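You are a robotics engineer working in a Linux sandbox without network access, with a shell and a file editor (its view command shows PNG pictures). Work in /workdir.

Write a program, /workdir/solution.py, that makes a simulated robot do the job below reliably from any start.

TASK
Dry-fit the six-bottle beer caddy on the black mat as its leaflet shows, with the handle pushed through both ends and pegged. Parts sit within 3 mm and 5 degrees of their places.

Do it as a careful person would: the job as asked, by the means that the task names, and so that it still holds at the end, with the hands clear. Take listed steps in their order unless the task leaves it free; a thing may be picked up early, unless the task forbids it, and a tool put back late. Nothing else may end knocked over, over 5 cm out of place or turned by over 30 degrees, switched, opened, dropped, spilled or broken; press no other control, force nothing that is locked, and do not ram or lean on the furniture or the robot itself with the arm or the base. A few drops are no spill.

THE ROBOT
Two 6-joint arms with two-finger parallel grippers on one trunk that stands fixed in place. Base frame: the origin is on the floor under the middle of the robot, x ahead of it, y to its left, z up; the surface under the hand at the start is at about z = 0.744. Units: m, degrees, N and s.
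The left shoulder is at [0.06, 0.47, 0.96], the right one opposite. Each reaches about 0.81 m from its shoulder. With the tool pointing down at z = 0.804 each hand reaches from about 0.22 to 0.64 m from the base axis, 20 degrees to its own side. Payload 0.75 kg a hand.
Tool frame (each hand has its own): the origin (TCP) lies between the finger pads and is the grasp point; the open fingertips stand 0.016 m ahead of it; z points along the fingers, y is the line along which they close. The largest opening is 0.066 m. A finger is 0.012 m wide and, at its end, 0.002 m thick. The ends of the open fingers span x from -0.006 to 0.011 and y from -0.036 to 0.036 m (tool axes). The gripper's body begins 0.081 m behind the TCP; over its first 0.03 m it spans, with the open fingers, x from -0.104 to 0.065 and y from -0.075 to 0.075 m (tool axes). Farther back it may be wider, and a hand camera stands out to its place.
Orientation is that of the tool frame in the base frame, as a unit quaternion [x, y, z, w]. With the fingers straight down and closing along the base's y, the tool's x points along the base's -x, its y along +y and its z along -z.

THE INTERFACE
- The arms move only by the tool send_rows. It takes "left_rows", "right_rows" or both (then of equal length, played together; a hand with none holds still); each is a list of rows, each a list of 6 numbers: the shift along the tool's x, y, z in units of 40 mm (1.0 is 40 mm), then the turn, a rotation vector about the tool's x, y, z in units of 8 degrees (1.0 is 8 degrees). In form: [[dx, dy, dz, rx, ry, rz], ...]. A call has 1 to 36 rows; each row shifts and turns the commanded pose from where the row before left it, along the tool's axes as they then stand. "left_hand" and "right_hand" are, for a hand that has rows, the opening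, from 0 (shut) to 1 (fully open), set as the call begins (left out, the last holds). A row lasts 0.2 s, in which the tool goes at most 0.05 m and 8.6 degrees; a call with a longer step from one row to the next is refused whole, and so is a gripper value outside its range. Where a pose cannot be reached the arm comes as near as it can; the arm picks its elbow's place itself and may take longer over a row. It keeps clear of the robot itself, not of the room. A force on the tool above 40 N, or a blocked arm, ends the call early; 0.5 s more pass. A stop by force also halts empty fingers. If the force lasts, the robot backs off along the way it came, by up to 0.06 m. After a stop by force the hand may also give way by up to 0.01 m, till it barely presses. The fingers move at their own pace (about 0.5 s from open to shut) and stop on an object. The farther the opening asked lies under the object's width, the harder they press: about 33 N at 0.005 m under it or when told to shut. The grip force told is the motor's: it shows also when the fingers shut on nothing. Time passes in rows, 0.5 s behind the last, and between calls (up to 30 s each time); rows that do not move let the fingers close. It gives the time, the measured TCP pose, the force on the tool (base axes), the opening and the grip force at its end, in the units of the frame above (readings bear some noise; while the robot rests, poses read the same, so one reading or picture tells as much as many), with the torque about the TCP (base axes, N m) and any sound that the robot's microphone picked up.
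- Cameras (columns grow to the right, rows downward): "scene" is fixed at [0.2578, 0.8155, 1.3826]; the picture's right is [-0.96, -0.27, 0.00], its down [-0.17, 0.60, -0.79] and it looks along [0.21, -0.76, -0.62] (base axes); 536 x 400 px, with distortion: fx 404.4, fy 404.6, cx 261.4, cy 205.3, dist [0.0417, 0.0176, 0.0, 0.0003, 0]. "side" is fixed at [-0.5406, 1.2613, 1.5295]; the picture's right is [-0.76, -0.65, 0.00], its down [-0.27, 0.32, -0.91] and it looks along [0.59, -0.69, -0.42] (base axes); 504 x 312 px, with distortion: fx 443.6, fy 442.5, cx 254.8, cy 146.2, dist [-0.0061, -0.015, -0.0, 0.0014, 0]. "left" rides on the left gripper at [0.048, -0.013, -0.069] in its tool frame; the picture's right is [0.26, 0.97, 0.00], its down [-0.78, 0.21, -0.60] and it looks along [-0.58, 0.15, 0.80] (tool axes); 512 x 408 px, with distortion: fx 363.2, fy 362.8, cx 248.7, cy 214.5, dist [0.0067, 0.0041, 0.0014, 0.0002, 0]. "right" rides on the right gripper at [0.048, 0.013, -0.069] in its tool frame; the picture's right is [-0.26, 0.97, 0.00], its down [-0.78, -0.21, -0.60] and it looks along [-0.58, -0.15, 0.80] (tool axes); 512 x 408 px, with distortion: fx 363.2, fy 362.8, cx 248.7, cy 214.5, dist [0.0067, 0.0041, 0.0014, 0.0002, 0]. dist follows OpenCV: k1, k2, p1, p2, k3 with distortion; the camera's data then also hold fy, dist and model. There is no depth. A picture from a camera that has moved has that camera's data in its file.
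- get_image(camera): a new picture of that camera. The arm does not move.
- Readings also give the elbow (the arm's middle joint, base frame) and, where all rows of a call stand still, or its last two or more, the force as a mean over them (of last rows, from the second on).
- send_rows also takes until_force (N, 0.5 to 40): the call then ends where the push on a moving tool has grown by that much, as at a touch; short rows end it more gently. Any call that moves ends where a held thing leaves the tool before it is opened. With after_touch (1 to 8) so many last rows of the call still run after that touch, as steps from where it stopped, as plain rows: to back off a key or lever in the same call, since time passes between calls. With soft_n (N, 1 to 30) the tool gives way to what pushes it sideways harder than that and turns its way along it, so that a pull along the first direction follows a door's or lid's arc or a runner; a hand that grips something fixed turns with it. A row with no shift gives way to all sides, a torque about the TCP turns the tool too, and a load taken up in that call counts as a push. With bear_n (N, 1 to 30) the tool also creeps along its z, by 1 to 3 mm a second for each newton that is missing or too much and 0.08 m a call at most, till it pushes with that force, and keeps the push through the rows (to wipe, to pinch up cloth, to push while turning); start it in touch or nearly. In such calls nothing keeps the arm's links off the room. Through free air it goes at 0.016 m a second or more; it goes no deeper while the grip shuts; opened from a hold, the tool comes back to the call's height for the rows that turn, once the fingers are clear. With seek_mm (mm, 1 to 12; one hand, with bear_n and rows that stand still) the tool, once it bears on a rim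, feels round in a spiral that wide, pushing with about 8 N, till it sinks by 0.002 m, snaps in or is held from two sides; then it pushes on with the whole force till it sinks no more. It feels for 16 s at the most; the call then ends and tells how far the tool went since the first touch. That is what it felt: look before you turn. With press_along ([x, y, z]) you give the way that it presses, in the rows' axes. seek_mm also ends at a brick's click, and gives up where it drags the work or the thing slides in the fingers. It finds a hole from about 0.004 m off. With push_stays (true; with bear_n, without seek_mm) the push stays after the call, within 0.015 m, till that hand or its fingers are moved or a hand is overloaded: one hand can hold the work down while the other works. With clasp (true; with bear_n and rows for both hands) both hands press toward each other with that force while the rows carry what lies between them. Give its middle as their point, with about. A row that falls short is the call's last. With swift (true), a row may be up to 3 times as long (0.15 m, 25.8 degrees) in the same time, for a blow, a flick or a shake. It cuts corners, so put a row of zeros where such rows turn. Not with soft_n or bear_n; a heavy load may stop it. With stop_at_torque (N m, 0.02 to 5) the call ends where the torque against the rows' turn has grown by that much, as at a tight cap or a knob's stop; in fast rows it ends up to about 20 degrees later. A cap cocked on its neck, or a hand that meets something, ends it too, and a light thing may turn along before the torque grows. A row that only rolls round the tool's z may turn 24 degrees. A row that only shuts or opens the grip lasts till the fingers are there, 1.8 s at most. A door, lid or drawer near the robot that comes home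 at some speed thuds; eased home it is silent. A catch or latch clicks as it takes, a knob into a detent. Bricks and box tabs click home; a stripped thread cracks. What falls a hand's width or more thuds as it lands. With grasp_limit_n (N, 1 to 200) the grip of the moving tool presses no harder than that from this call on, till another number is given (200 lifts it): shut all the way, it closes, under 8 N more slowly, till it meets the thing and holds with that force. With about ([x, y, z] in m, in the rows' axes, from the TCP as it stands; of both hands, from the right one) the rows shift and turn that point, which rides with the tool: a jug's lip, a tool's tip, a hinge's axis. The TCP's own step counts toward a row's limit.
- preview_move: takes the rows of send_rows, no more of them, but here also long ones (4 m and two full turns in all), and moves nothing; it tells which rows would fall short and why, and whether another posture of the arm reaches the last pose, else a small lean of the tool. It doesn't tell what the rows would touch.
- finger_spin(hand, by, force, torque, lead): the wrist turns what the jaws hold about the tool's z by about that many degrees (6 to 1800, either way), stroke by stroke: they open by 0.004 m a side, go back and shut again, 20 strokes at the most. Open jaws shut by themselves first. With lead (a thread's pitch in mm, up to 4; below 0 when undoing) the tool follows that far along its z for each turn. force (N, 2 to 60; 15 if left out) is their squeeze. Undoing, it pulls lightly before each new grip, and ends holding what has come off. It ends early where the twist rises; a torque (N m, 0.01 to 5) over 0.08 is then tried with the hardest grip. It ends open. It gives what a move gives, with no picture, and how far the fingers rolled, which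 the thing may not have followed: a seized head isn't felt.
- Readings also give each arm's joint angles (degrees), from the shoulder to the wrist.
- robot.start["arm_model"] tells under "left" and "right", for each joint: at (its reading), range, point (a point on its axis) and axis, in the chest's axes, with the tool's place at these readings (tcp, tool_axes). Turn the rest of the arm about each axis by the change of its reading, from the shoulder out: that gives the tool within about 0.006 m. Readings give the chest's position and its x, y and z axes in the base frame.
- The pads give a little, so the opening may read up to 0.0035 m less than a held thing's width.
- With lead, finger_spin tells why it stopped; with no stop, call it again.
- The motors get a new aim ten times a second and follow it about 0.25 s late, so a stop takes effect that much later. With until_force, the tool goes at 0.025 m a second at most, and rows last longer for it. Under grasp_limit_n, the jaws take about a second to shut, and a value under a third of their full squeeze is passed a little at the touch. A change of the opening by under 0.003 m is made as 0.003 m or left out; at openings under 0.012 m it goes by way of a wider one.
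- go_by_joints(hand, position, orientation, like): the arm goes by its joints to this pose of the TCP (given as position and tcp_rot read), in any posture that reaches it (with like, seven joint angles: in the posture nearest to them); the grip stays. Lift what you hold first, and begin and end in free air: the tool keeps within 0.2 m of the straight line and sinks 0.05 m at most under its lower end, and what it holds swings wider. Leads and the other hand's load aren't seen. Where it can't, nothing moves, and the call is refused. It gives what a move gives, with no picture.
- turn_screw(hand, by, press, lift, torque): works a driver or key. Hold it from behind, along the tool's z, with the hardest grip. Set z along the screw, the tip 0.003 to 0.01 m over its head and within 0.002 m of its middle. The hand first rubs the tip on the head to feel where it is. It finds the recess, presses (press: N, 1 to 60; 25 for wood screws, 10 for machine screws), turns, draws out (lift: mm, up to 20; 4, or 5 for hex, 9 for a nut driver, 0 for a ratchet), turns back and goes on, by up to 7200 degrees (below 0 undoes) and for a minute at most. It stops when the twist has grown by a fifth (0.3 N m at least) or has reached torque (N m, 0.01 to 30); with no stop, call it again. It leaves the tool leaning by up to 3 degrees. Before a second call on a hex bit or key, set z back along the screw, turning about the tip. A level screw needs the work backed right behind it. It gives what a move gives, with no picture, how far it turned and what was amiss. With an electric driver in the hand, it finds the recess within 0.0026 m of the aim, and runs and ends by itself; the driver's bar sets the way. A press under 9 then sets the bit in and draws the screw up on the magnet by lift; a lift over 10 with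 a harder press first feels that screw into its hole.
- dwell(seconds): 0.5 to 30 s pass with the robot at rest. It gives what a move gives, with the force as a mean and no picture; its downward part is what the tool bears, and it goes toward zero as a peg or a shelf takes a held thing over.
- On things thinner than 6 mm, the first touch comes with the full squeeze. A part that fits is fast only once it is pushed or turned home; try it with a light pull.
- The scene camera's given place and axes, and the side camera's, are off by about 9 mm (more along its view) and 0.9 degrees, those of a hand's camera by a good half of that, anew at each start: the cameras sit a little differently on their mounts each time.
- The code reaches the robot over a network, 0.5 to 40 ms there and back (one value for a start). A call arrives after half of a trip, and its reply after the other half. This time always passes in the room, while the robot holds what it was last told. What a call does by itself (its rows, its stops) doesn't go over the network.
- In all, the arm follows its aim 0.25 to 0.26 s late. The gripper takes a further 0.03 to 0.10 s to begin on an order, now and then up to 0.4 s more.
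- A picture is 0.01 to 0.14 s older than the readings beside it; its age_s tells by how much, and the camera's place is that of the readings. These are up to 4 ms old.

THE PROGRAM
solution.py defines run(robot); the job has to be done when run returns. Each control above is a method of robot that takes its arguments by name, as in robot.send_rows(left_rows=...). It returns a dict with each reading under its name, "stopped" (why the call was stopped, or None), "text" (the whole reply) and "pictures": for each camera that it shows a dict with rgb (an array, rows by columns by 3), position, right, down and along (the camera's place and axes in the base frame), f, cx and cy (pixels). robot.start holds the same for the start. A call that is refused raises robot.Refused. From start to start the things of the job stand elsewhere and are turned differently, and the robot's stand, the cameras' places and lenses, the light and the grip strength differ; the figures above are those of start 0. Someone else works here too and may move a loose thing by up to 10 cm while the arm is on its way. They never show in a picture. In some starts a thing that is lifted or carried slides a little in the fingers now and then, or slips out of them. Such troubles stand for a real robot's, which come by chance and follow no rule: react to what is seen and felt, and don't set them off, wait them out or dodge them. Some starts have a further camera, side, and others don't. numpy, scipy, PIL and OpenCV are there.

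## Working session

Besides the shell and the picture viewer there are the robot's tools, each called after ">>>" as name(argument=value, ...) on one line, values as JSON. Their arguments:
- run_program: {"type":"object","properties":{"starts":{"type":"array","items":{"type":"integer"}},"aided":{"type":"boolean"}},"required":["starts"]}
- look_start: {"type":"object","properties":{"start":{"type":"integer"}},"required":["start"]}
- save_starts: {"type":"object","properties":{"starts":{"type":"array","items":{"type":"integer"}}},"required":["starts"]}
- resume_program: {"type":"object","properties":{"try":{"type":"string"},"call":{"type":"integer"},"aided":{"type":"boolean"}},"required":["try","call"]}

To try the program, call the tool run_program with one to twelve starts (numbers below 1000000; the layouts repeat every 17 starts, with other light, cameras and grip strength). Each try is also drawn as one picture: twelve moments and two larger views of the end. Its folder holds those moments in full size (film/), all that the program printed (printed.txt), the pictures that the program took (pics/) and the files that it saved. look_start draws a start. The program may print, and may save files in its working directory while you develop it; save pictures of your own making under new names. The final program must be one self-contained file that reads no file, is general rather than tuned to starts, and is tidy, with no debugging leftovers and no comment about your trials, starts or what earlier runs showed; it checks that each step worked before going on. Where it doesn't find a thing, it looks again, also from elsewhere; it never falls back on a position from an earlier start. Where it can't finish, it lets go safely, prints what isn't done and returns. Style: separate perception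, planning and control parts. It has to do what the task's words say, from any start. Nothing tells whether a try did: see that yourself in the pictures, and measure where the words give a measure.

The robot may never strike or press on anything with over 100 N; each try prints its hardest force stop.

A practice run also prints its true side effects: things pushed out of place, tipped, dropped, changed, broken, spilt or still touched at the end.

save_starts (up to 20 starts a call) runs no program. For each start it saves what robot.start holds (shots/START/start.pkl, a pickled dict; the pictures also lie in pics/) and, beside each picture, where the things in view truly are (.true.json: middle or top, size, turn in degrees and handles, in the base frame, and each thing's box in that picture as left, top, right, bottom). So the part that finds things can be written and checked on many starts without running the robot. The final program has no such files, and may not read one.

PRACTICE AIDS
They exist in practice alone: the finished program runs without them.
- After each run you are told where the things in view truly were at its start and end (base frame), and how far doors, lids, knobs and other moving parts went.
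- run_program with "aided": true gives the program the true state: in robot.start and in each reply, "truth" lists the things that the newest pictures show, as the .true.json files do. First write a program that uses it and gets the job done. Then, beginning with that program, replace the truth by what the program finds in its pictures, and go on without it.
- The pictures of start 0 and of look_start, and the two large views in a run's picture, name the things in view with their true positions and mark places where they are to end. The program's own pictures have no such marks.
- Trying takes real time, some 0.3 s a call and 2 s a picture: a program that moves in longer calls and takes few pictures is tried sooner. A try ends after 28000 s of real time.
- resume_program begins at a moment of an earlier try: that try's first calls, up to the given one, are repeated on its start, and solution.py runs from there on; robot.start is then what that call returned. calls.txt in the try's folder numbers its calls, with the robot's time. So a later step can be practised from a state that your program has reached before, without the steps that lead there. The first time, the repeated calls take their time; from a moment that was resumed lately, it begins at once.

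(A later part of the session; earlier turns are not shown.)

```bash
cd /workdir && diff -r src_bak_ctx21 src | head -400
```

```text
diff -r src_bak_ctx21/bc_kit.py src/bc_kit.py
8a9
> UPEND = about(12.5 * MM * EZ, rx(np.pi))  # leaves a peg unchanged but for its pin
92a94
> LOOKALIKES = {HANDLE: ROLL, PEG: UPEND}  # the turns that are easily overlooked
diff -r src_bak_ctx21/d_belief.py src/d_belief.py
131c131,132
<     bored = 0.0  # for the handle: how far pictures have borne out which of its faces have the bores
---
>     sense = 0.0  # how far pictures have borne out which faces of the handle have the bores, or which end of a peg the pin
>     lodging = None  # its pose in the floor's axes, while it is missed and may still stick out of a hole
160,162c161,168
<     def rolled(self):
<         """Whether pictures show the bores on the other two faces."""
<         return self.bored < -0.5
---
>     def mistaken(self):
>         """Whether pictures show the bores on the other two faces, or the pin at the other end."""
>         return self.sense < -0.5
> 
>     @property
>     def aloft(self):
>         """Whether a loose part hangs in the caddy, rather than lies about."""
>         return self.place is None and not isinstance(self.parent, Hand) and self.value[2, 3] > 0.15
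175a182,183
>         if self.kind is HANDLE and self.aloft:
>             return spread((15, 3, 3), (1, 4, 4)), self.pose
324c332
<         sits = not part.lost and np.all(np.abs(step) < spread((along, 3.5, 2.8), (lean, pitch, 10)))
---
>         sits = not (part.lost or part.mistaken) and np.all(np.abs(step) < spread((along, 3.5, 2.8), (lean, pitch, 10)))
333a342,343
>         if part.kind is HANDLE and np.all(np.abs(self.misfit(part, *HANDLE.places)[0]) < spread((270, 40, 40), 15)):
>             part.lodging = inv(self.floor.pose) @ part.pose
335c345
<         part.lost, part.place, part.trust[:], part.bored = True, np.eye(4) if part is self.floor else None, 0, 0.0
---
>         part.lost, part.place, part.trust[:], part.sense = True, np.eye(4) if part is self.floor else None, 0, 0.0
338a349,353
> 
>     def suspected(self):
>         """The room in which a part that is missed may still be, and must not be struck."""
>         return [part.shape.boxes.grown(np.array([50, 12, 12]) * MM).at(self.floor.pose @ part.lodging)
>                 for part in self.parts() if part.lodging is not None]
diff -r src_bak_ctx21/e_track.py src/e_track.py
260a261,264
>     def clue(self, body):
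>         """What the picture shows besides all other bodies."""
>         return Clue(self.picture, self.camera.pose, self.arms(), [each for each in self.world.present() if each is not body])
> 
263d266
<         clue = Clue(self.picture, self.camera.pose, self.arms(), [each for each in self.world.present() if each is not body])
266,267c269,270
<         scores = clue.score(Marks(body.shape.edges, body.shape.soft, 1200), body.pose @ steps, 2.5)
<         lying = body.parent is self.world.bench and body.value[2, 3] < 0.15  # only what lies about can have gone far
---
>         scores = self.clue(body).score(Marks(body.shape.edges, body.shape.soft, 1200), body.pose @ steps, 2.5)
>         lying = body.parent is self.world.bench and not body.aloft  # only what lies about can have gone far
301a305,310
>     def pin_vote(self, peg):
>         """Up to 1 if the picture shows the pin at the end of the head where it is thought to be, down to -1 if at the other."""
>         marks, poses = Marks(peg.shape.edges, peg.shape.soft, 1200), np.array([peg.pose, peg.pose @ UPEND])
>         here, there = self.clue(peg).score(marks, poses, 2.5, True)
>         return np.clip((here - there) / 40, -1, 1)
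> 
325c334,336
<                 body.bored = np.clip(body.bored + self.bore_vote(body, (0, 2)) - self.bore_vote(body, (1, 3)), -2, 2)
---
>                 body.sense = np.clip(body.sense + self.bore_vote(body, (0, 2)) - self.bore_vote(body, (1, 3)), -2, 2)
>             if body.kind is PEG and body is recent and self.evidence[body].support[0] > 0.2:
>                 body.sense = np.clip(body.sense + self.pin_vote(body), -2, 2)
diff -r src_bak_ctx21/g_space.py src/g_space.py
26c26
<         things = [body.boxes.grown(world.slack(body)) for body in world.present() if body not in ignored]
---
>         things = [body.boxes.grown(world.slack(body)) for body in world.present() if body not in ignored] + world.suspected()
diff -r src_bak_ctx21/l_crew.py src/l_crew.py
153c153
<         """A part that has slipped has most likely fallen into the lowest place under it, or back to where it rested."""
---
>         """A part is most likely still in its hole, or has fallen into the lowest place under it or back to where it rested."""
156c156,157
<         guesses = [seat for seat in seats if norm((apply(seat, middle) - apply(last, middle))[:2]) < 25 * MM][:1]
---
>         guesses = [] if part.lodging is None else [self.world.floor.pose @ part.lodging] * 2
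>         guesses += [seat for seat in seats if norm((apply(seat, middle) - apply(last, middle))[:2]) < 25 * MM][:1]
162c163
<         part.sought = part.lost
---
>         part.sought, part.lodging = part.lost, part.lodging if part.lost else None
diff -r src_bak_ctx21/m_work.py src/m_work.py
50c50,51
<         return (line, opening) if free and norm(gap(aim, part.pose @ hold.grip) / spread(20, 15)) < 1 else None
---
>         near = norm(gap(aim, part.pose @ hold.grip) / spread(20, 15)) < 1
>         return (line, opening) if free and near and not part.mistaken else None
213,214c214,215
<         if self.part.rolled:
<             raise Trouble("the handle's bores face sideways")
---
>         if self.part.mistaken:
>             raise Trouble(f"the {self.part.kind.name} is held the wrong way round")
384c385
<             elif part.rolled and self.held:
---
>             elif part.mistaken and self.held:
395,397c396,398
<             if self.part.rolled:
<                 self.part.relabel(ROLL)
<                 self.part.bored *= -1
---
>             if self.part.mistaken:
>                 self.part.relabel(LOOKALIKES[self.part.kind])
>                 self.part.sense *= -1
```

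```bash
cd /workdir && cat dev/inj3.py dev/ex6.py dev/trace.py; cat src/n_job.py
```

```text
def _tip(H,hand,seat,width):
    part,drive=H.part,H.crew.drives[hand]
    point=local(part.pose,apply(hand.pose,PAD))*[1,0,1];side=1 if hand.opening*1e4%2<1 else -1
    drive.grip(width+7*MM)
    drive.glide([moved(hand.pose,apply(seat,point+side*9*MM*EY)-apply(hand.pose,PAD))],3*MM)
    drive.grip(width+30*MM)
    part.reset(seat,spread(0.5,(7,0.3,0.4)));H.look(H.world.other(hand));say('INJ side',side,sp(H.world.misfit(part,LONG.places[0])[0]))
Handling.tip_up=_tip
def run(robot):
    cfg=eval(open('/workdir/dev/cfg').read());R=Rec(robot,cfg.get('call',0))
    try:
        if cfg.get('run'):
            J,first=restore('/workdir/runs/%s/ck/%d.pkl'%(cfg['run'],cfg['call']));J.sightings=[]
        else: J,first=Job(R),0
        STATE['world']=J.world;steps=J.steps();persist=Job.persist
        def traced(J,*step):
            k=next((k for k,s in enumerate(steps) if s is not None and len(s)==len(step) and all(a is b or a==b if not isinstance(a,np.ndarray) else a is b for a,b in zip(s[:4],step))),None)
            if k is not None: checkpoint((J,k),'%d %s'%(k,step[1].name if len(step)>1 else step[0].__name__))
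            return persist(J,*step)
        Job.persist=traced;Job.steps=lambda J:steps[first:cfg.get('until',99)]
        J.run()
        for p in J.world.fitted(): say('END',nm(p),sp(gap(p.place,p.value) if p.kind is not FLOOR else gap(J.world.mat.pose@ON_MAT,p.pose)),'trust %s'%p.trust)
    except Exception: traceback.print_exc()
    print('calls',R.n,'wait %.0f total %.0f'%(R.wait,time.time()-T0))
# ---- development tracing (appended to solution.py for practice runs only)
import time,pickle,os,traceback,functools,sys
np.set_printoptions(precision=2,suppress=True,linewidth=200)
LOG=open('log.txt','w');T0=time.time();STATE={'depth':0,'pic':0}
def say(*a): print('%4d %5.0f '%(STATE['rec'].n if 'rec' in STATE else 0,time.time()-T0)+'  '*STATE['depth']+' '.join(map(str,a)),file=LOG,flush=True)
class Rec:
    def __init__(s,robot,n=0): s.robot=robot;s.start=robot.start;s.Refused=robot.Refused;s.n=n;s.wait=0;s.last=robot.start;STATE['rec']=s
    def __getattr__(s,n):
        if n.startswith('__'): raise AttributeError(n)
        def f(**k):
            t=time.time();r=getattr(s.robot,n)(**k);s.wait+=time.time()-t;s.n+=1
            if n!='get_image':
                s.last=r
                odd=[l for l in r['text'].split('\n') if l.strip() and not l.startswith(('clock','left_','right_','chest')) and 'joints allow' not in l and 'stops so far' not in l]
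                if odd or r['stopped']: say('TEXT',odd,r['stopped'])
            return r
        return f
    def __reduce__(s): return (int,())
def nm(b): return b.name if isinstance(b,Hand) else b.kind.name.replace(' ','_')+str(STATE['world'].parts(b.kind).index(b)) if getattr(b,'kind',None) else 'fix'
def sp(v): return (np.asarray(v)/spread(1,1)).round(1)
def wrap(cls,name,before=None,after=None):
    f=getattr(cls,name)
    @functools.wraps(f)
    def g(self,*a,**k):
        if before: say(name,before(self,*a,**k));STATE['depth']+=1
        try: r=f(self,*a,**k)
        except Trouble as e: say(name,'TROUBLE',e);raise
        finally:
            if before: STATE['depth']-=1
        if after:
            m=after(self,r,*a,**k)
            if m is not None: say(name+' ->',m)
        return r
    setattr(cls,name,g)
def overlay(S,label):
    W=S.world;st=S.stretches(W.present()+list(W.hands.values()));s=2
    im=cv2.resize(S.picture.rgb[...,::-1].astype(np.uint8),None,fx=s,fy=s,interpolation=cv2.INTER_CUBIC)
    for i in range(len(st.pixel)):
        t=st.normal[i,::-1]*[1,-1]*st.length[i]*0.2
        a,b=[tuple(np.round((((st.pixel[i]+k*t)+0.5)*s-0.5)*16).astype(int)) for k in(1,-1)]
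        cv2.line(im,a,b,(0,255,0),1,cv2.LINE_AA,4)
    cv2.putText(im,label,(4,30),0,1,(0,255,255),2);os.makedirs('ov',exist_ok=True);cv2.imwrite('ov/%s.jpg'%label,im)
def ev(S): return ' '.join('%s %d/%.2f%s'%(nm(b),e.amount[0],e.support[0],'!' if e.against else '') for b,e in S.evidence.items() if e.amount[0]>60 and b.kind)
def after_look(c,S,name,*a):
    overlay(S,'%04d_%s'%(STATE['rec'].n,name));W=c.world;held=[W.held(h) for h in W.hands.values() if W.held(h)]
    return name+' '+ev(S)+''.join(' | inhand %s'%inhand(p) for p in held)
def inhand(p):
    G=inv(p.value);return '%s'%sp(gap(STATE.get('grip',G)@frame(place=PAD),G@frame(place=PAD)))
def hdesc(h,pose):
    T=pose@h.grip;return '%s c%s tilt %.0f head %.0f q%s cost %.1f'%(h.hand.name,(apply(h.grip,PAD)/MM).round(0),np.arccos(-T[2,2])/DEG,np.arctan2(T[1,2],T[0,2])/DEG,(h.hand.linkage.joints(T)/DEG).round(0),h.cost)
def st_arm(d,pose=None):
    n=d.hand.name;r=STATE['rec'].last;e='' if pose is None else 'err %s %.1f'%(((d.hand.pose[:3,3]-pose[:3,3])/MM).round(1),norm(gap(pose,d.hand.pose)[3:])/DEG)
    return '%s %s lead %s F %s w %.1f'%(n,e,((d.linkage.joints(d.aim)-d.hand.parent.read)/DEG),np.round(r[n+'_contact_force']),r[n+'_gripper_width']*1000)
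wrap(Crew,'look',None,after_look)
wrap(Sighting,'regain',None,lambda S,r,b,*a:(overlay(S,'%04d_regain'%STATE['rec'].n),nm(b),r)[1:])
wrap(Drive,'travel',None,lambda d,r,space,c,*a:'%d corners q%s '%(len(c),(c[-1]/DEG).round(0))+st_arm(d,d.linkage.tool(c[-1])))
wrap(Drive,'glide',None,lambda d,r,poses,*a,**k:st_arm(d,poses[-1]))
wrap(Drive,'settle',lambda d,pose,at,tol,*a:sp(gap(np.eye(4),inv(at)@pose@inv(d.hand.pose)@at)),lambda d,r,pose,at,tol,*a:(sp(gap(np.eye(4),inv(at)@pose@inv(d.hand.pose)@at))))
wrap(Drive,'grip',None,lambda d,r,*a,**k:st_arm(d))
def _take(H,h): STATE['grip']=h.grip;return nm(H.part)+' '+hdesc(h,H.part.pose)
wrap(Handling,'take',_take,lambda H,r,h:r and inhand(H.part))
def _fit(H,h): STATE['grip']=h.twin@STATE.get('grip',h.grip);return nm(H.part)+' fitting %.1f '%h.fitting.cost+hdesc(h,h.fitting.outline()[-1]@h.twin)
wrap(Handling,'fit',_fit,lambda H,r,h:(sp(H.world.misfit(H.part,h.fitting.place)[0]),'floor',sp(gap(H.world.mat.pose@ON_MAT,H.world.floor.pose))))
wrap(Handling,'line_up',lambda H,f,s:'',lambda H,r,f,s:'doubt %.2f'%H.question(f,s).doubt())
wrap(Handling,'stroke',lambda H,f,s:'',lambda H,r,f,s:r)
wrap(Handling,'remainder',None,lambda H,r,f,s:'%.1f of %.1f astray %.1f off %s'%(r[0]/MM,s.slack/MM,norm(r[1])/MM,sp(gap(f.seat(s.mate)@s.path[-1],H.part.pose))))
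wrap(Handling,'back_out',lambda H,f:'');wrap(Handling,'put_down',lambda H:'');wrap(Handling,'approach',None,lambda H,r,h:'REPLAN' if r is None else None)
def onb(T): b=inv(STATE['world'].bench.pose)@T;return '%s x%s z%s'%((b[:3,3]/MM+[552,-2,740]).round(0),b[:3,0].round(2),b[:3,2].round(2))
wrap(Search,'seek',lambda S,p:nm(p),lambda S,r,p:(p.lost,onb(p.pose)))
wrap(Search,'sweep',lambda S,u:'%.0f'%u.odds.sum())
wrap(Crew,'inspect',lambda C,p,*a:nm(p)+' trust %s'%p.trust,lambda C,r,p,*a:'trust %s'%p.trust)
wrap(Finder,'best',None,lambda F,r,p:'%s score %.0f wit %d %s'%(onb(r[0]),r[1],len(F.witnesses(p,r[0])[0]),[tuple(int(v[0]) for v in c.weigh(Marks(p.shape.edges,p.shape.soft,300),r[0][None],1.5,p.kind.red)) for c in F.clues]))
wrap(Job,'inspect',None,lambda J,r,h:'CHECK handle off %.1f doubt %s pegs %s'%(r/MM,sp(h.doubt(J.world.floor)),[sp(J.world.misfit(p,p.place)[0])[0] for p in J.world.fitted(PEG)]));wrap(Job,'recover',lambda J:'');wrap(World,'adopt',None,lambda W,r,p,pl:(nm(p),r,sp(W.misfit(p,pl)[0])) if norm(W.misfit(p,pl)[0][:3])<.1 else None)
def _slide(S,b): STATE['pre']=b.pose
_sl=Sighting.slide
def _slide(S,b):
    p=b.pose;_sl(S,b)
    if not np.array_equal(p,b.pose): say('regain slide True',nm(b),sp(gap(p,b.pose)))
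Sighting.slide=_slide
wrap(Planner,'plan',None,lambda P,r,f:[(h.hand.name,round(float(h.cost),1)) for h in r])
wrap(Handling,'drag',lambda H,h,t:h.name,lambda H,r,h,t:('floor',sp(gap(H.world.mat.pose@ON_MAT,H.world.floor.pose))))
def _send(d,r,aims,*a,**k):
    p=d.world.held(d.hand)
    with open('joints.pkl','ab') as f: pickle.dump((STATE['rec'].n,d.hand.name,np.array([d.linkage.joints(x) for x in aims]),d.hand.parent.read,d.lead.way,d.lead.terms(d.hand.parent.read,d.lead.way),STATE['rec'].last['clock'],STATE['rec'].last[d.hand.name+'_contact_force'],sys._getframe(2).f_locals.get('free')),f)
wrap(Drive,'send',None,_send)
wrap(Lookout,'best',None,lambda L,r,*a,**k:'%s promise %.2f'%(L.hand.name,r[1]))
def dump(obj,path,keep=None):
    os.makedirs(os.path.dirname(path),exist_ok=True)
    known={id(Hand.Joints):'Hand.Joints'}
    for k,v in list(globals().items()):
        if isinstance(v,(Kind,Shape)) and k.isupper() or isinstance(v,type) and v.__module__==Kind.__module__: known[id(v)]=k
        if isinstance(v,Kind) and k.isupper():
            known[id(v.shape)]=k+'.shape'
            for i,p in enumerate(v.places): known[id(p)]='%s.places[%d]'%(k,i)
    for i,v in enumerate(RACKS): known[id(v)]='RACKS[%d]'%i
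    class P(pickle.Pickler):
        def persistent_id(s,o):
            if isinstance(o,Rec): return 'rec'
            if id(o) in known: return known[id(o)]
            if isinstance(o,Sighting): return 'None'
            if isinstance(o,Picture):
                t=o.told;rgb=o.rgb if o is keep else 0*o.rgb
                return dict(rgb=cv2.imencode('.png',rgb.astype(np.uint8))[1].tobytes(),f=o.given[0,0],fy=o.given[0,1],cx=o.given[1,0],cy=o.given[1,1],dist=o.dist,right=t[:3,0],down=t[:3,1],along=t[:3,2],position=t[:3,3])
    P(open(path,'wb')).dump(obj)
def checkpoint(obj,label):
    n=STATE['rec'].n;say('CHECKPOINT',label,n);dump(obj,'ck/%d.pkl'%n)
_look=Crew.look
def _look2(C,name,recent=None):
    STATE['recent']=recent;return _look(C,name,recent)
Crew.look=_look2
_abs=Sighting.absorb
def _abs2(S):
    if 'world' in STATE: dump((S.world,S.name,S.picture,STATE.get('recent')),'st/%04d.pkl'%STATE['rec'].n,S.picture)
    return _abs(S)
Sighting.absorb=_abs2
def unpersist(k):
    if isinstance(k,dict): return Picture(dict(k,rgb=cv2.imdecode(np.frombuffer(k['rgb'],np.uint8),1)))
    return STATE.get('rec') if k=='rec' else eval(k,globals())
def restore(path):
    class U(pickle.Unpickler):
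        def persistent_load(s,k): return unpersist(k)
    return U(open(path,'rb')).load()

def guard(cls,name):
    f=getattr(cls,name)
    @functools.wraps(f)
    def g(self,*a,**k):
        try: return f(self,*a,**k)
        except Trouble: raise
        except Exception: say('UNEXPECTED TROUBLE',traceback.format_exc());traceback.print_exc();raise
    setattr(cls,name,g)
for n in ('fill','survey','set_floor','centre','let_go','recover'): guard(Job,n)


# ---------------------------------------------------------------- control: the whole job

def first_look(robot):
    """Finds the bench; if the first pictures do not show it, from higher up."""
    start = robot.start
    for _ in range(4):
        support, world, sightings = first_sight(start)
        if support > 0.42:
            return world, sightings
        rows = [[0, 0, -0.4, 0, 0, 0.5]] * 2 + [[0] * 6]
        start = robot.send_rows(left_rows=rows, right_rows=rows)
        start["pictures"] = {name: robot.get_image(camera=name)["pictures"][name] for name in robot.start["pictures"]}
    raise Trouble("the kit was not found")


class Job:
    """Follows the leaflet, and mends what goes wrong on the way."""

    TRIES = 14
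    ASKEW = 3.7 * DEG  # the turn of the floor on the mat that brings the far slots within reach

    def __init__(self, robot):
        self.world, self.sightings = first_look(robot)
        self.crew = Crew(robot, self.world)

    def persist(self, step, *arguments):
        upset = False
        for _ in range(self.TRIES):
            try:
                if upset:
                    self.recover()
                return step(*arguments)
            except Exception as trouble:  # whatever has gone wrong, the hands must not be left holding something
                print("Trouble:", trouble)
                upset = not isinstance(trouble, NoWay)
        raise Trouble("too many tries have failed")

    def recover(self):
        """Opens the fingers that hold nothing, and looks at the caddy and at what is held."""
        for hand, drive in self.crew.drives.items():
            if drive.shut and not self.world.held(hand):
                drive.grip(hand.opening + SPARE)
        self.world.floor.disturb(spread((1, 1, 0), (0, 0, 0.5)))
        for hand in self.world.hands.values():
            part = self.world.held(hand)
            if part:
                part.disturb(Handling.SLIDE * 3, hand.pose @ frame(place=PAD))
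                self.crew.look(hand.name, part)
        for hand in self.world.idle():
            question = Question(self.world, self.world.floor, (self.world.mat, self.world.floor.pose, spread(2, 0.7)))
            if question.doubt() > 2:
                self.crew.ask(hand, question)

    def take_stock(self, parts):
        sightings, self.sightings = self.sightings, []
        Search(self.crew, sightings).run(parts)

    def survey(self):
        for sighting in self.sightings:
            if sighting.name in HANDS:
                sighting.review()
        self.take_stock(self.world.parts())

    def set_floor(self):
        world = self.world
        side = 1 if world.bench.pose[1, 3] > 0.04 else -1
        for _ in range(4):
            self.take_stock([world.floor])
            if world.floor.lost:
                raise Trouble("the floor was not found")
            target = world.mat.pose @ shift(x=-MM) @ frame(rz(side * self.ASKEW)) @ ON_MAT
            if world.floor.pose[:3, 0] @ target[:3, 0] < 0:
                world.floor.relabel(FLOOR.twins[1])
            ends = np.outer([1, -1], [0.125, 0, 0])
            misses = norm((apply(world.floor.pose, ends) - apply(target, ends))[:, :2])
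            if misses.max() < 1.8 * MM:
                return
            for hand, miss in zip(("right", "left"), misses):
                if miss > 1.5 * MM:
                    Handling(self.crew, world.floor).drag(world.hands[hand], target)

    def begun(self, kind, place):
        """The part that is in a place already, or in a hand."""
        return next((part for part in self.world.parts(kind) if isinstance(part.parent, Hand) or part.place is place), None)

    def choose(self, kind, failed):
        """The part to take next: first one that is in the way, and rather not one that has others on it or has failed."""
        def cost(part):
            others = Boxes.join([TABLE, *[each.boxes for each in self.world.loose() if each is not part and not each.lost]])
            buried = part.shape.boxes.at(moved(part.pose, 25 * MM * EZ)).clearance(others, 0) < 0
            in_the_way = part.boxes.clearance(CADDY.at(self.world.floor.pose), 0) < 0
            return not in_the_way, failed.count(part) + 1.5 * buried

        parts = [part for part in self.world.loose(kind) if not part.lost]
        if not parts:
            raise Trouble(f"no {kind.name} was found")
        return min(parts, key=cost)

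    def fill(self, kind, fittings, place, failed):
        world = self.world
        if kind is PEG:
            self.fill(HANDLE, handle_fittings, *HANDLE.places, [])
        if not self.begun(kind, place):
            self.take_stock([part for part in world.loose() if not (part.lost and part.sought and part.kind is not kind)])
            for part in world.loose(kind):
                world.adopt(part, place)
        part = self.begun(kind, place) or self.choose(kind, failed)
        if part.place is None:
            for hand in world.hands.values():
                if world.held(hand) not in (None, part):
                    self.crew.rest(hand)
            handling = Handling(self.crew, part)
            try:
                handling.run(fittings, place)
            except Trouble as trouble:
                if isinstance(trouble, NoWay) or (handling.held and kind not in BOARDS):
                    failed.append(part)
                    part.trust[:] = 0
                    if failed.count(part) % 3 == 0 and handling.held:
                        handling.put_down()
                raise
        Search(self.crew).check(part)
        if not world.adopt(part, place):
            raise Trouble(f"the {kind.name} does not sit in its place")

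    def inspect(self, handle):
        """Looks at the caddy from both ends, and tells how far the handle lies from the middle."""
        Handling(self.crew, handle).jostle()
        for hand in self.world.idle():
            ends = handle.pose @ frame(place=np.outer([1, -1], MORTISE * MM * EX))
            end = min(ends, key=lambda each: norm(each[:3, 3] - hand.linkage.shoulder))
            self.crew.ask(hand, Question(self.world, handle, (self.world.floor, end, spread((0.3, 1, 1), np.inf))))
        return abs(self.world.misfit(handle, *HANDLE.places)[0][0])

    def centre(self):
        """The pegs leave the handle some play; it is set in the middle of that."""
        handle = self.world.parts(HANDLE)[0]
        for again in (True, True, False):
            if handle.place is None:
                Handling(self.crew, handle).run(handle_fittings, *HANDLE.places)
            if self.inspect(handle) < 1.3 * MM or not again:
                return
            handle.attach(self.world.bench)
            handle.place = None

    def let_go(self):
        for hand in self.world.hands.values():
            if self.world.held(hand):
                Handling(self.crew, self.world.held(hand)).put_down()
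        for hand in self.world.hands.values():
            self.crew.rest(hand)

    def steps(self):
        return [(self.survey,), (self.set_floor,),
                *[(self.fill, kind, fittings, kind.places[k], []) for kind, fittings, numbers in STEPS for k in numbers],
                (self.centre,)]

    def report(self):
        faults = [f"one {part.kind.name} is not fitted" for part in self.world.parts() if part.place is None]
        for part in self.world.fitted():
            step, _ = self.world.misfit(part, part.place, part.shape.middle)
            if part.kind is PEG:  # lengthwise it goes with the handle, and the bore holds it upright
                step[0] = step[3:] = 0
            distance, angle = norm(step.reshape(2, 3))
            doubt = Question(self.world, part, (self.world.floor, part.pose, spread(1, np.inf))).doubt()
            if distance > (3 + doubt) * MM or angle > 5 * DEG:
                faults.append(f"one {part.kind.name} sits {distance / MM:.1f} mm and {angle / DEG:.1f} degrees off")
        print("Not done: " + "; ".join(faults) if faults else "The caddy is assembled.")

    def run(self):
        try:
            for step in self.steps():
                self.persist(*step)
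        except Trouble as trouble:
            print("Giving up:", trouble)
        with suppress(Trouble):
            self.persist(self.let_go)
        self.report()


def run(robot):
    try:
        job = Job(robot)
    except Trouble as trouble:
        print("Nothing is done:", trouble)
    else:
        job.run()
```

```bash
cd /workdir && cat src/m_work.py
```

```text
# ---------------------------------------------------------------- control: taking, handing over and fitting a part

class Handling:
    """Brings one part into one place."""

    SLIDE = spread((0.7, 0.2, 0.7), (0.4, 1.2, 0.4))  # how a part may shift between the pads when it is pushed

    def __init__(self, crew, part):
        self.crew, self.world, self.part, self.planner = crew, crew.world, part, Planner(crew.world, part)
        self.allowance = np.zeros(3)  # every other time, a stroke that has strayed is repeated so far to the other side

    @property
    def pads(self):
        return self.part.parent.pose @ frame(place=PAD)

    @property
    def held(self):
        return isinstance(self.part.parent, Hand)

    def look(self, hand):
        return self.crew.look(hand.name, self.part)

    def way_off(self, hand, grip, width):
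        """A straight way of the fingers off the part, as tool poses in its axes, and how wide they can open on it."""
        pose, others = self.part.pose, [Space.arm_of(self.world.other(hand), margin=0)]
        lines, _ = self.planner.exits(self.planner.space(hand, width, others), (pose @ grip)[None], grip[None], Planner.GRACE)
        tools = np.array([pose @ grip, *lines[0]])
        widths = width + np.array([0, 6, 12, 20]) * MM
        room = np.array([(self.planner.space(hand, each, others).clearance(hand.linkage.joints(tools), 8 * MM).min(),
                          hand.linkage.hand(each + SPARE).at(tools).clearance(self.part.boxes, 3 * MM).min()) for each in widths])
        return inv(pose) @ lines[0], widths[np.all(room >= room[0] - 0.5 * MM, 1)][-1] + SPARE

    def approach(self, hold):
        """Brings the open hand before the part and looks. Gives the way in, or None if the part is not where that led."""
        part, hand = self.part, hold.hand
        line, opening = self.way_off(hand, hold.grip, hold.width)
        aim = part.pose @ hold.grip
        q = hand.linkage.joints(part.pose @ line[-1])
        wide = self.crew.space(hand, FULL_OPEN, []).clearance(q) > 15 * MM
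        self.crew.go(hand, q, FULL_OPEN if wide else opening, np.array([aim, part.pose @ line[1]]))
        part.trust = np.minimum(part.trust, 0.5)
        self.look(hand)
        if part.trust[0] < 0.5 or (part.sureness < 0 and part.doubted < 2):
            part.doubted += 1
            raise Trouble(f"the {part.kind.name} is not where it was")
        space = self.planner.space(hand, hold.width)
        free = space.reach(part.pose @ np.array([hold.grip, *line]), MM)[1] > -2 * Planner.GRACE
        near = norm(gap(aim, part.pose @ hold.grip) / spread(20, 15)) < 1
        return (line, opening) if free and near and not part.mistaken else None

    def take(self, hold):
        """Shuts a hand on the part, wherever that rests or is held. Tells whether the plan still held."""
        part, hand, drive = self.part, hold.hand, self.crew.drives[hold.hand]
        way = self.approach(hold)
        if way is None:
            return False
        line, opening = way
        tools = part.pose @ line
        try:
            drive.glide(tools[-2::-1], 12 * MM, opening)
            at = part.pose @ hold.grip @ frame(place=PAD)
            if Question(self.world, part, (hand, at, spread(1.0, 1.5))).doubt() > 1:
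                self.look(hand)
            drive.glide([part.pose @ hold.grip], 5 * MM)
            drive.settle(part.pose @ hold.grip, at, spread((1.5, 1.5, 1), 1.5), 3)
            drive.clasp(hold.fitting.squeeze if hold.fitting else FULL_SQUEEZE)
            if not max(hold.width - 4.5 * MM, EMPTY) < hand.opening < hold.width + 2.5 * MM:
                raise Trouble(f"the fingers missed the {part.kind.name}")
        except Trouble:
            part.trust[:] = 0
            drive.grip(opening)
            drive.glide(tools[1:], 12 * MM)
            raise
        if part.parent is self.world.bench:
            part.rest = part.value
        part.attach(hand)
        part.doubted = 0
        part.disturb(spread((0.5, 4, 0.5), (3, 0.7, 3)), self.pads)
        misses = gap(np.eye(4), inv(self.pads) @ hand.pose @ inv(hold.grip) @ inv(part.pose) @ self.pads)
        part.constrain(hand, self.pads, misses, spread((np.inf, 0.4, np.inf), (1, np.inf, 1)))
        return True

    def pick(self, hold):
        if self.take(hold) and not self.planner.begun:
            poses = hold.way[-2::-1] @ inv(hold.way[-1]) @ self.part.pose
            if self.part.boxes.clearance(CADDY.at(self.world.floor.pose), 0) < 0:
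                self.withdraw(poses)
            else:
                self.move(poses, 10 * MM)
            self.part.disturb(self.SLIDE, self.pads)

    def carry(self, pose, further=()):
        hand = self.part.parent
        self.crew.go(hand, hand.linkage.joints(pose @ inv(self.part.value)),
                     further=[each @ inv(self.part.value) for each in further])

    def leave(self, hand, width):
        """Opens the fingers and draws them off the part. If they are wedged in a gap, they are first lifted out of that."""
        drive, (line, opening) = self.crew.drives[hand], self.way_off(hand, inv(self.part.pose) @ hand.pose, width)
        start = hand.pose
        for again in (True, True, True, True, False):
            drive.grip(opening)
            if hand.opening > opening - 2 * MM:
                break
            drive.grip(hand.opening - 3.2 * MM)
            if self.held or not again:
                break
            drive.glide([moved(hand.pose, 4 * MM * EZ)], 2 * MM, free=False)
        drive.glide(moved(self.part.pose @ line[:3], max(hand.pose[2, 3] - start[2, 3], 0) * EZ), 12 * MM)

    def hand_over(self, giver, taker):
        self.carry(taker.pose, [taker.pose])
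        if self.take(taker):
            self.leave(giver.hand, giver.width)
            self.part.disturb(self.SLIDE, self.pads)

    def release(self):
        """Leaves the part loose where it is; it may tip a little."""
        hand = self.part.parent
        self.part.attach(self.world.bench)
        self.leave(hand, hand.opening + 2 * MM)
        self.part.trust[:] = 0
        self.part.disturb(spread((1.5, 1, 2), (1, 3.5, 1.5)))

    def lay_down(self, pose):
        self.carry(moved(pose, 0.06 * EZ))
        self.move([moved(pose, -2 * MM * EZ)], 5 * MM, free=False)
        self.release()

    def put_down(self):
        if self.part.kind is HANDLE and threaded(self.world):
            return self.release()
        hand = self.part.parent
        cost, pose = self.planner.resting_place(Hold(hand, inv(self.part.value), hand.opening + 2 * MM))
        if not np.isfinite(cost):
            raise NoWay(f"there is no room to put the {self.part.kind.name} down")
        return self.lay_down(pose)

    def move(self, poses, pace, free=True):
        self.crew.drives[self.part.parent].glide(np.array(poses) @ inv(self.part.value), pace, free=free)
        self.swivel()

    def thrust(self, poses, ahead):
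        """Goes through poses, but never aims far ahead of the part, so that a jam builds up little force."""
        for pose in poses:
            before = np.inf
            while (distance := norm(gap(self.part.pose, pose)[:3])) > ahead:
                if before - distance < 4 * MM:
                    return
                self.move([blend(self.part.pose, pose, ahead / distance)], 6 * MM, free=False)
                before = distance
            self.move([pose], 6 * MM, free=False)

    def withdraw(self, poses):
        """Draws the part back through poses. If it sticks, it is left where it is, to be taken anew."""
        self.thrust(poses, Fitting.ahead)
        self.jostle()
        caddy = Boxes.join([part.boxes for part in self.world.fitted()])
        if norm(gap(self.part.pose, poses[-1])[:3]) > 12 * MM and self.part.boxes.clearance(caddy, 3 * MM) < 2 * MM:
            self.abandon()
            raise Trouble(f"the {self.part.kind.name} has stuck")

    def abandon(self):
        self.crew.drives[self.part.parent].relax()
        self.release()

    def swivel(self):
        """A part that is held lightly while it is in a joint turns between the pads as the joint leads it."""
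        if self.planner.begun:
            fitting = self.planner.fittings[0]
            support, point = fitting.mates[0]
            joint = fitting.seat() @ frame(place=point)
            self.part.disturb(spread((1, 0.2, 0.3), (0.3, 1.5, 1.5)), frame(self.part.pose[:3, :3], self.pads[:3, 3]))
            misses = np.r_[local(self.part.pose, joint[:3, 3]) + 0.4 * MM * EZ, np.zeros(3)]
            self.part.constrain(support, joint, misses, spread((np.inf, 0.6, 0.6), np.inf))

    def question(self, fitting, stage):
        support, point = fitting.mates[stage.mate]
        at, ignored = fitting.seat(stage.mate) @ frame(place=point), np.full(3, np.inf)
        return Question(self.world, self.part, (support, at, np.r_[stage.tolerance[:3], ignored]),
                        (self.world.floor, at, np.r_[ignored, stage.tolerance[3:]]))

    def watch(self, fitting, stage, used):
        """Brings the idle hand's camera to where it will see the start of a stage best, out of the part's way."""
        hand, grip = self.part.parent, inv(self.part.value)
        room = self.crew.sweep(hand, np.array([hand.pose, *fitting.outline() @ grip]))
        with supposing(self.world, hand, hand.linkage.joints(fitting.seat(stage.mate) @ stage.path[0] @ grip)):
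            q = self.crew.post(self.world.other(hand), self.question(fitting, stage), room, used)
        self.crew.stand(self.world.other(hand), q)

    def sight(self, fitting, stage):
        """Looks, if need be from several sides, until the part and the caddy are both plainly seen."""
        part, watcher, used = self.part, self.world.other(self.part.parent), []
        part.trust[:] = 0
        for _ in range(4):
            self.watch(fitting, stage, used)
            sighting = self.look(watcher)
            if min(sighting.evidence[part].support[0], sighting.total(self.world.family(self.world.floor)).support[0]) > 0.3:
                for eye in (watcher, part.parent):
                    if part.sureness < 1:
                        self.look(eye)
                if part.sureness >= 1:
                    return
            used.append(sighting.camera.pose[:3, 3])
            part.disturb(self.SLIDE * 3, self.pads)
        raise Trouble(f"the {part.kind.name} or the caddy is not seen where it should be")

    def line_up(self, fitting, stage):
        """Brings the part to the start of a stage, as exactly as that needs."""
        hand, watcher = self.part.parent, self.world.other(self.part.parent)
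        self.sight(fitting, stage)
        if self.part.mistaken:
            raise Trouble(f"the {self.part.kind.name} is held the wrong way round")
        if not np.isfinite(self.planner.present_cost([fitting], np.eye(4)[None], 3 * Planner.GRACE)[0]):
            raise Trouble(f"the {self.part.kind.name} cannot be fitted as it is now held")
        if norm(fitting.sockets()[0] - fitting.mates[0][1]) > fitting.leeway:
            raise Trouble(f"the {fitting.mates[0][0].kind.name} has shifted")
        self.move([fitting.seat(stage.mate) @ stage.path[0]], 8 * MM)
        for eye in (watcher, hand):
            if self.question(fitting, stage).doubt() > 1:
                self.look(eye)
        if self.part.sureness < 1 or self.question(fitting, stage).doubt() > 1.7:
            with suppress(NoWay):
                self.watch(fitting, stage, [self.world.cameras[watcher.name].pose[:3, 3]])
            self.look(watcher)
        for again in (True, True, False):
            at, before = self.question(fitting, stage).terms[0][1], hand.pose
            self.crew.drives[hand].settle(fitting.seat(stage.mate) @ stage.path[0] @ inv(self.part.value), at,
                                          stage.tolerance * 1.2)
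            self.swivel()
            if not again or norm(apply(hand.pose @ inv(before), at[:3, 3]) - at[:3, 3]) < 1.5 * MM:
                return
            self.look(watcher)

    def remainder(self, fitting, stage):
        """Looks how far the part has stayed short of the end of a stage, and gives that and the step aside that is missing."""
        self.part.disturb(self.SLIDE, self.pads)
        self.jostle()
        sighting = self.look(self.world.other(self.part.parent))
        if sighting.total(self.world.family(self.world.floor)).support[0] < 0.15:
            raise Trouble("the caddy has been pushed out of place")
        if sighting.evidence[self.part].margin[0] < -25:
            return np.inf, np.zeros(3)
        joints = np.array([point for _, point in fitting.mates])
        points = np.clip(local(stage.path[-1], joints), self.part.shape.low, self.part.shape.high)
        misses = apply(stage.path[-1], points) - local(fitting.seat(stage.mate), apply(self.part.pose, points))
        return np.max(misses @ stage.way), max(misses - np.outer(misses @ stage.way, stage.way), key=norm)

    def stroke(self, fitting, stage):
        """Moves the part along a stage's path, and presses on where the joint guides it. Tells whether it got there."""
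        guided, drive = stage.tolerance is None, self.crew.drives[self.part.parent]
        if guided:
            self.thrust(fitting.seat(stage.mate) @ np.array(stage.path[1:]), fitting.ahead)
        else:
            self.move(fitting.seat(stage.mate) @ moved(np.array(stage.path[1:]), self.allowance), 2 * MM, free=False)
        short, aside = self.remainder(fitting, stage)
        for limit in np.array([14, 9, 5] * guided) * MM:
            if stage.slack < abs(short) < limit and norm(aside) < stage.play:
                push = fitting.seat(stage.mate)[:3, :3] @ stage.way * np.clip(short, -5 * MM, 5 * MM)
                drive.send([moved(drive.aim, push * share) for share in (0.5, 1, 1)])
                short, aside = self.remainder(fitting, stage)
        there = short < max(stage.slack, 2 * MM) and norm(aside) < 1.5 * stage.play
        strayed = not (there or guided or self.allowance.any()) and norm(aside) > 2.5 * MM
        self.allowance = strayed * unit(aside) * min(norm(aside) / 2, 2 * MM)
        return there

    def jostle(self):
        """Allows for what a touch may have done to the caddy."""
        self.world.floor.disturb(spread((0.3, 0.3, 0), (0, 0, 0.15)))
        leans = {PANEL: 0.7, LONG: 0.3 if self.world.fitted(SHORT) else 2}
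        for part in self.world.fitted():
            if part is not self.world.floor:
                part.disturb(spread((2.5 if part.kind in SLIDING else 0.1, 0.1, 0.1), (leans.get(part.kind, 0.3), 0.05, 0.05)))
                if part is not self.part:
                    part.confine()

    def tip_up(self, hand, seat, width):
        """Leads a leaning part upright between the loosened fingers, until it stays so."""
        part, drive, beyond = self.part, self.crew.drives[hand], 0.0
        point = local(part.pose, apply(hand.pose, PAD)) * [1, 0, 1]
        for _ in range(8):
            lean = local(seat, apply(part.pose, point))[1]
            if abs(lean) < 1.8 * MM:
                return
            beyond -= np.sign(lean) * 2 * MM
            drive.grip(width + 7 * MM)
            drive.glide([moved(hand.pose, apply(seat, point + beyond * EY) - apply(hand.pose, PAD))], 3 * MM)
            drive.grip(width + 22 * MM)
            part.reset(seat, spread(0.5, (7, 0.3, 0.4)))
            self.look(self.world.other(hand))

    def drag(self, hand, target):
        """Takes the floor by one end and brings that end to where it is in the target pose."""
        floor, drive = self.part, self.crew.drives[hand]
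        holds = self.planner.holds(hand, self.planner.options(hand, floor.pose[None]))
        if not holds:
            return
        hold = min(holds.values(), key=lambda each: each.cost)
        end = apply(hold.grip, PAD)
        if norm((apply(floor.pose, end) - apply(target, end))[:2]) < 1.5 * MM:
            return
        if not self.take(hold):
            return
        along = np.sign(end[0]) * (apply(target, end) - apply(floor.pose, end * [-1.05, 1, 1]))
        turn = about(apply(floor.pose, end), rz(np.arctan2(along[1], along[0]) - heading(floor.pose)))
        height, tool = floor.pose[2, 3], moved(turn @ hand.pose, (apply(target, end) - apply(floor.pose, end)) * [1, 1, 0])
        try:
            drive.glide([moved(hand.pose, 5 * MM * EZ), moved(tool, 5 * MM * EZ)], 2 * MM, free=False)
            for _ in range(3):
                miss = (tool[:3, 3] - hand.pose[:3, 3]) * [1, 1, 0]
                if norm(miss) > 0.8 * MM:
                    drive.send([moved(drive.aim, miss * share) for share in (0.5, 1, 1)])
            drive.glide([tool], 2 * MM, free=False)
            drive.relax()
        finally:
            floor.attach(self.world.bench)
            floor.reset(frame(rz(heading(floor.pose)), (*floor.pose[:2, 3], height)), spread((2, 2, 0.3), (0.1, 0.1, 1)))
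            self.leave(hand, hold.width)
        self.crew.ask(hand, Question(self.world, floor, (self.world.mat, floor.pose, spread(1, 0.3))))

    def attempt(self, fitting, numbers, wiggle):
        """Lines the part up for some stages and goes through them, or else back to their start."""
        self.line_up(fitting, fitting.stages(wiggle)[numbers[0]])
        stages = [fitting.stages(wiggle)[number] for number in numbers]
        for done, stage in enumerate(stages):
            if not self.stroke(fitting, stage):
                starts = [fitting.seat(each.mate) @ each.path[0] for each in stages[done::-1]]
                self.withdraw([*starts[:-1], moved(starts[-1], -4 * MM * fitting.seat()[:3, :3] @ stage.way)])
                return False
        return True

    def insert(self, fitting):
        stages = fitting.stages(0)
        starts = [number for number, stage in enumerate(stages) if stage.tolerance is not None]
        for numbers in map(range, starts, starts[1:] + [len(stages)]):
            if not any(self.attempt(fitting, numbers, wiggle) for wiggle in (2, 2.5, 3, 3.5)):
                raise Trouble(f"the {self.part.kind.name} does not go in")

    def back_out(self, fitting):
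        for _ in range(3):
            with suppress(Trouble):
                return self.withdraw(fitting.way_to(self.part.pose)[0][-2::-1]) if self.held else None
        if self.held:
            self.abandon()

    def leave_seated(self, hold):
        part, fitting = self.part, hold.fitting
        part.attach(self.world.floor)
        part.place, part.trust[:] = fitting.place, 0
        try:
            if part.kind is LONG:
                self.tip_up(hold.hand, fitting.seat(), hold.width)
            self.leave(hold.hand, hold.width)
        finally:
            self.see_seated(fitting, self.world.other(hold.hand))

    def see_seated(self, fitting, watcher):
        """Looks whether the part has slid home or has stuck where it was let go."""
        part, last = self.part, self.part.value
        self.jostle()
        seat = inv(self.world.floor.pose) @ fitting.seat()
        seat = seat @ shift(x=local(seat, last[:3, 3])[0] * (part.kind in SLIDING))
        for value in (seat, last):
            part.reset(self.world.floor.pose @ value, spread((1.5 if part.kind in SLIDING else 0.5, 0.5, 0.5), (1.5, 0.3, 0.4)))
            if not self.look(watcher).evidence[part].against:
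                return
            part.trust[:] = 0
        part.reset(self.world.floor.pose @ seat, spread((1, 1, 2), 1.5))

    def fit(self, hold):
        part, fitting = self.part, hold.fitting
        part.relabel(inv(hold.twin))
        outline = fitting.outline()
        if fitting.begun:
            self.move(outline[:1], 6 * MM, free=False)
        else:
            self.carry(outline[0], outline[1::2])
        try:
            self.insert(fitting)
        except Trouble:
            if not fitting.begun:
                self.back_out(fitting)
            elif part.mistaken and self.held:
                self.abandon()
            raise
        if fitting.halfway:
            self.release()
            self.look(self.world.other(hold.hand))
        else:
            self.leave_seated(hold)

    def run(self, fittings, place):
        for _ in range(14):
            if self.part.mistaken:
                self.part.relabel(LOOKALIKES[self.part.kind])
                self.part.sense *= -1
            holds = self.planner.plan(fittings(self.world, place))
            if self.part.parent is not holds[0].hand:
                self.pick(holds[0])
            elif len(holds) > 1:
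                self.hand_over(*holds)
            elif holds[0].fitting:
                self.fit(holds[0])
            else:
                self.lay_down(holds[0].pose)
            if self.part.place is not None:
                return
        raise NoWay(f"no good grip was found on the {self.part.kind.name}")
```

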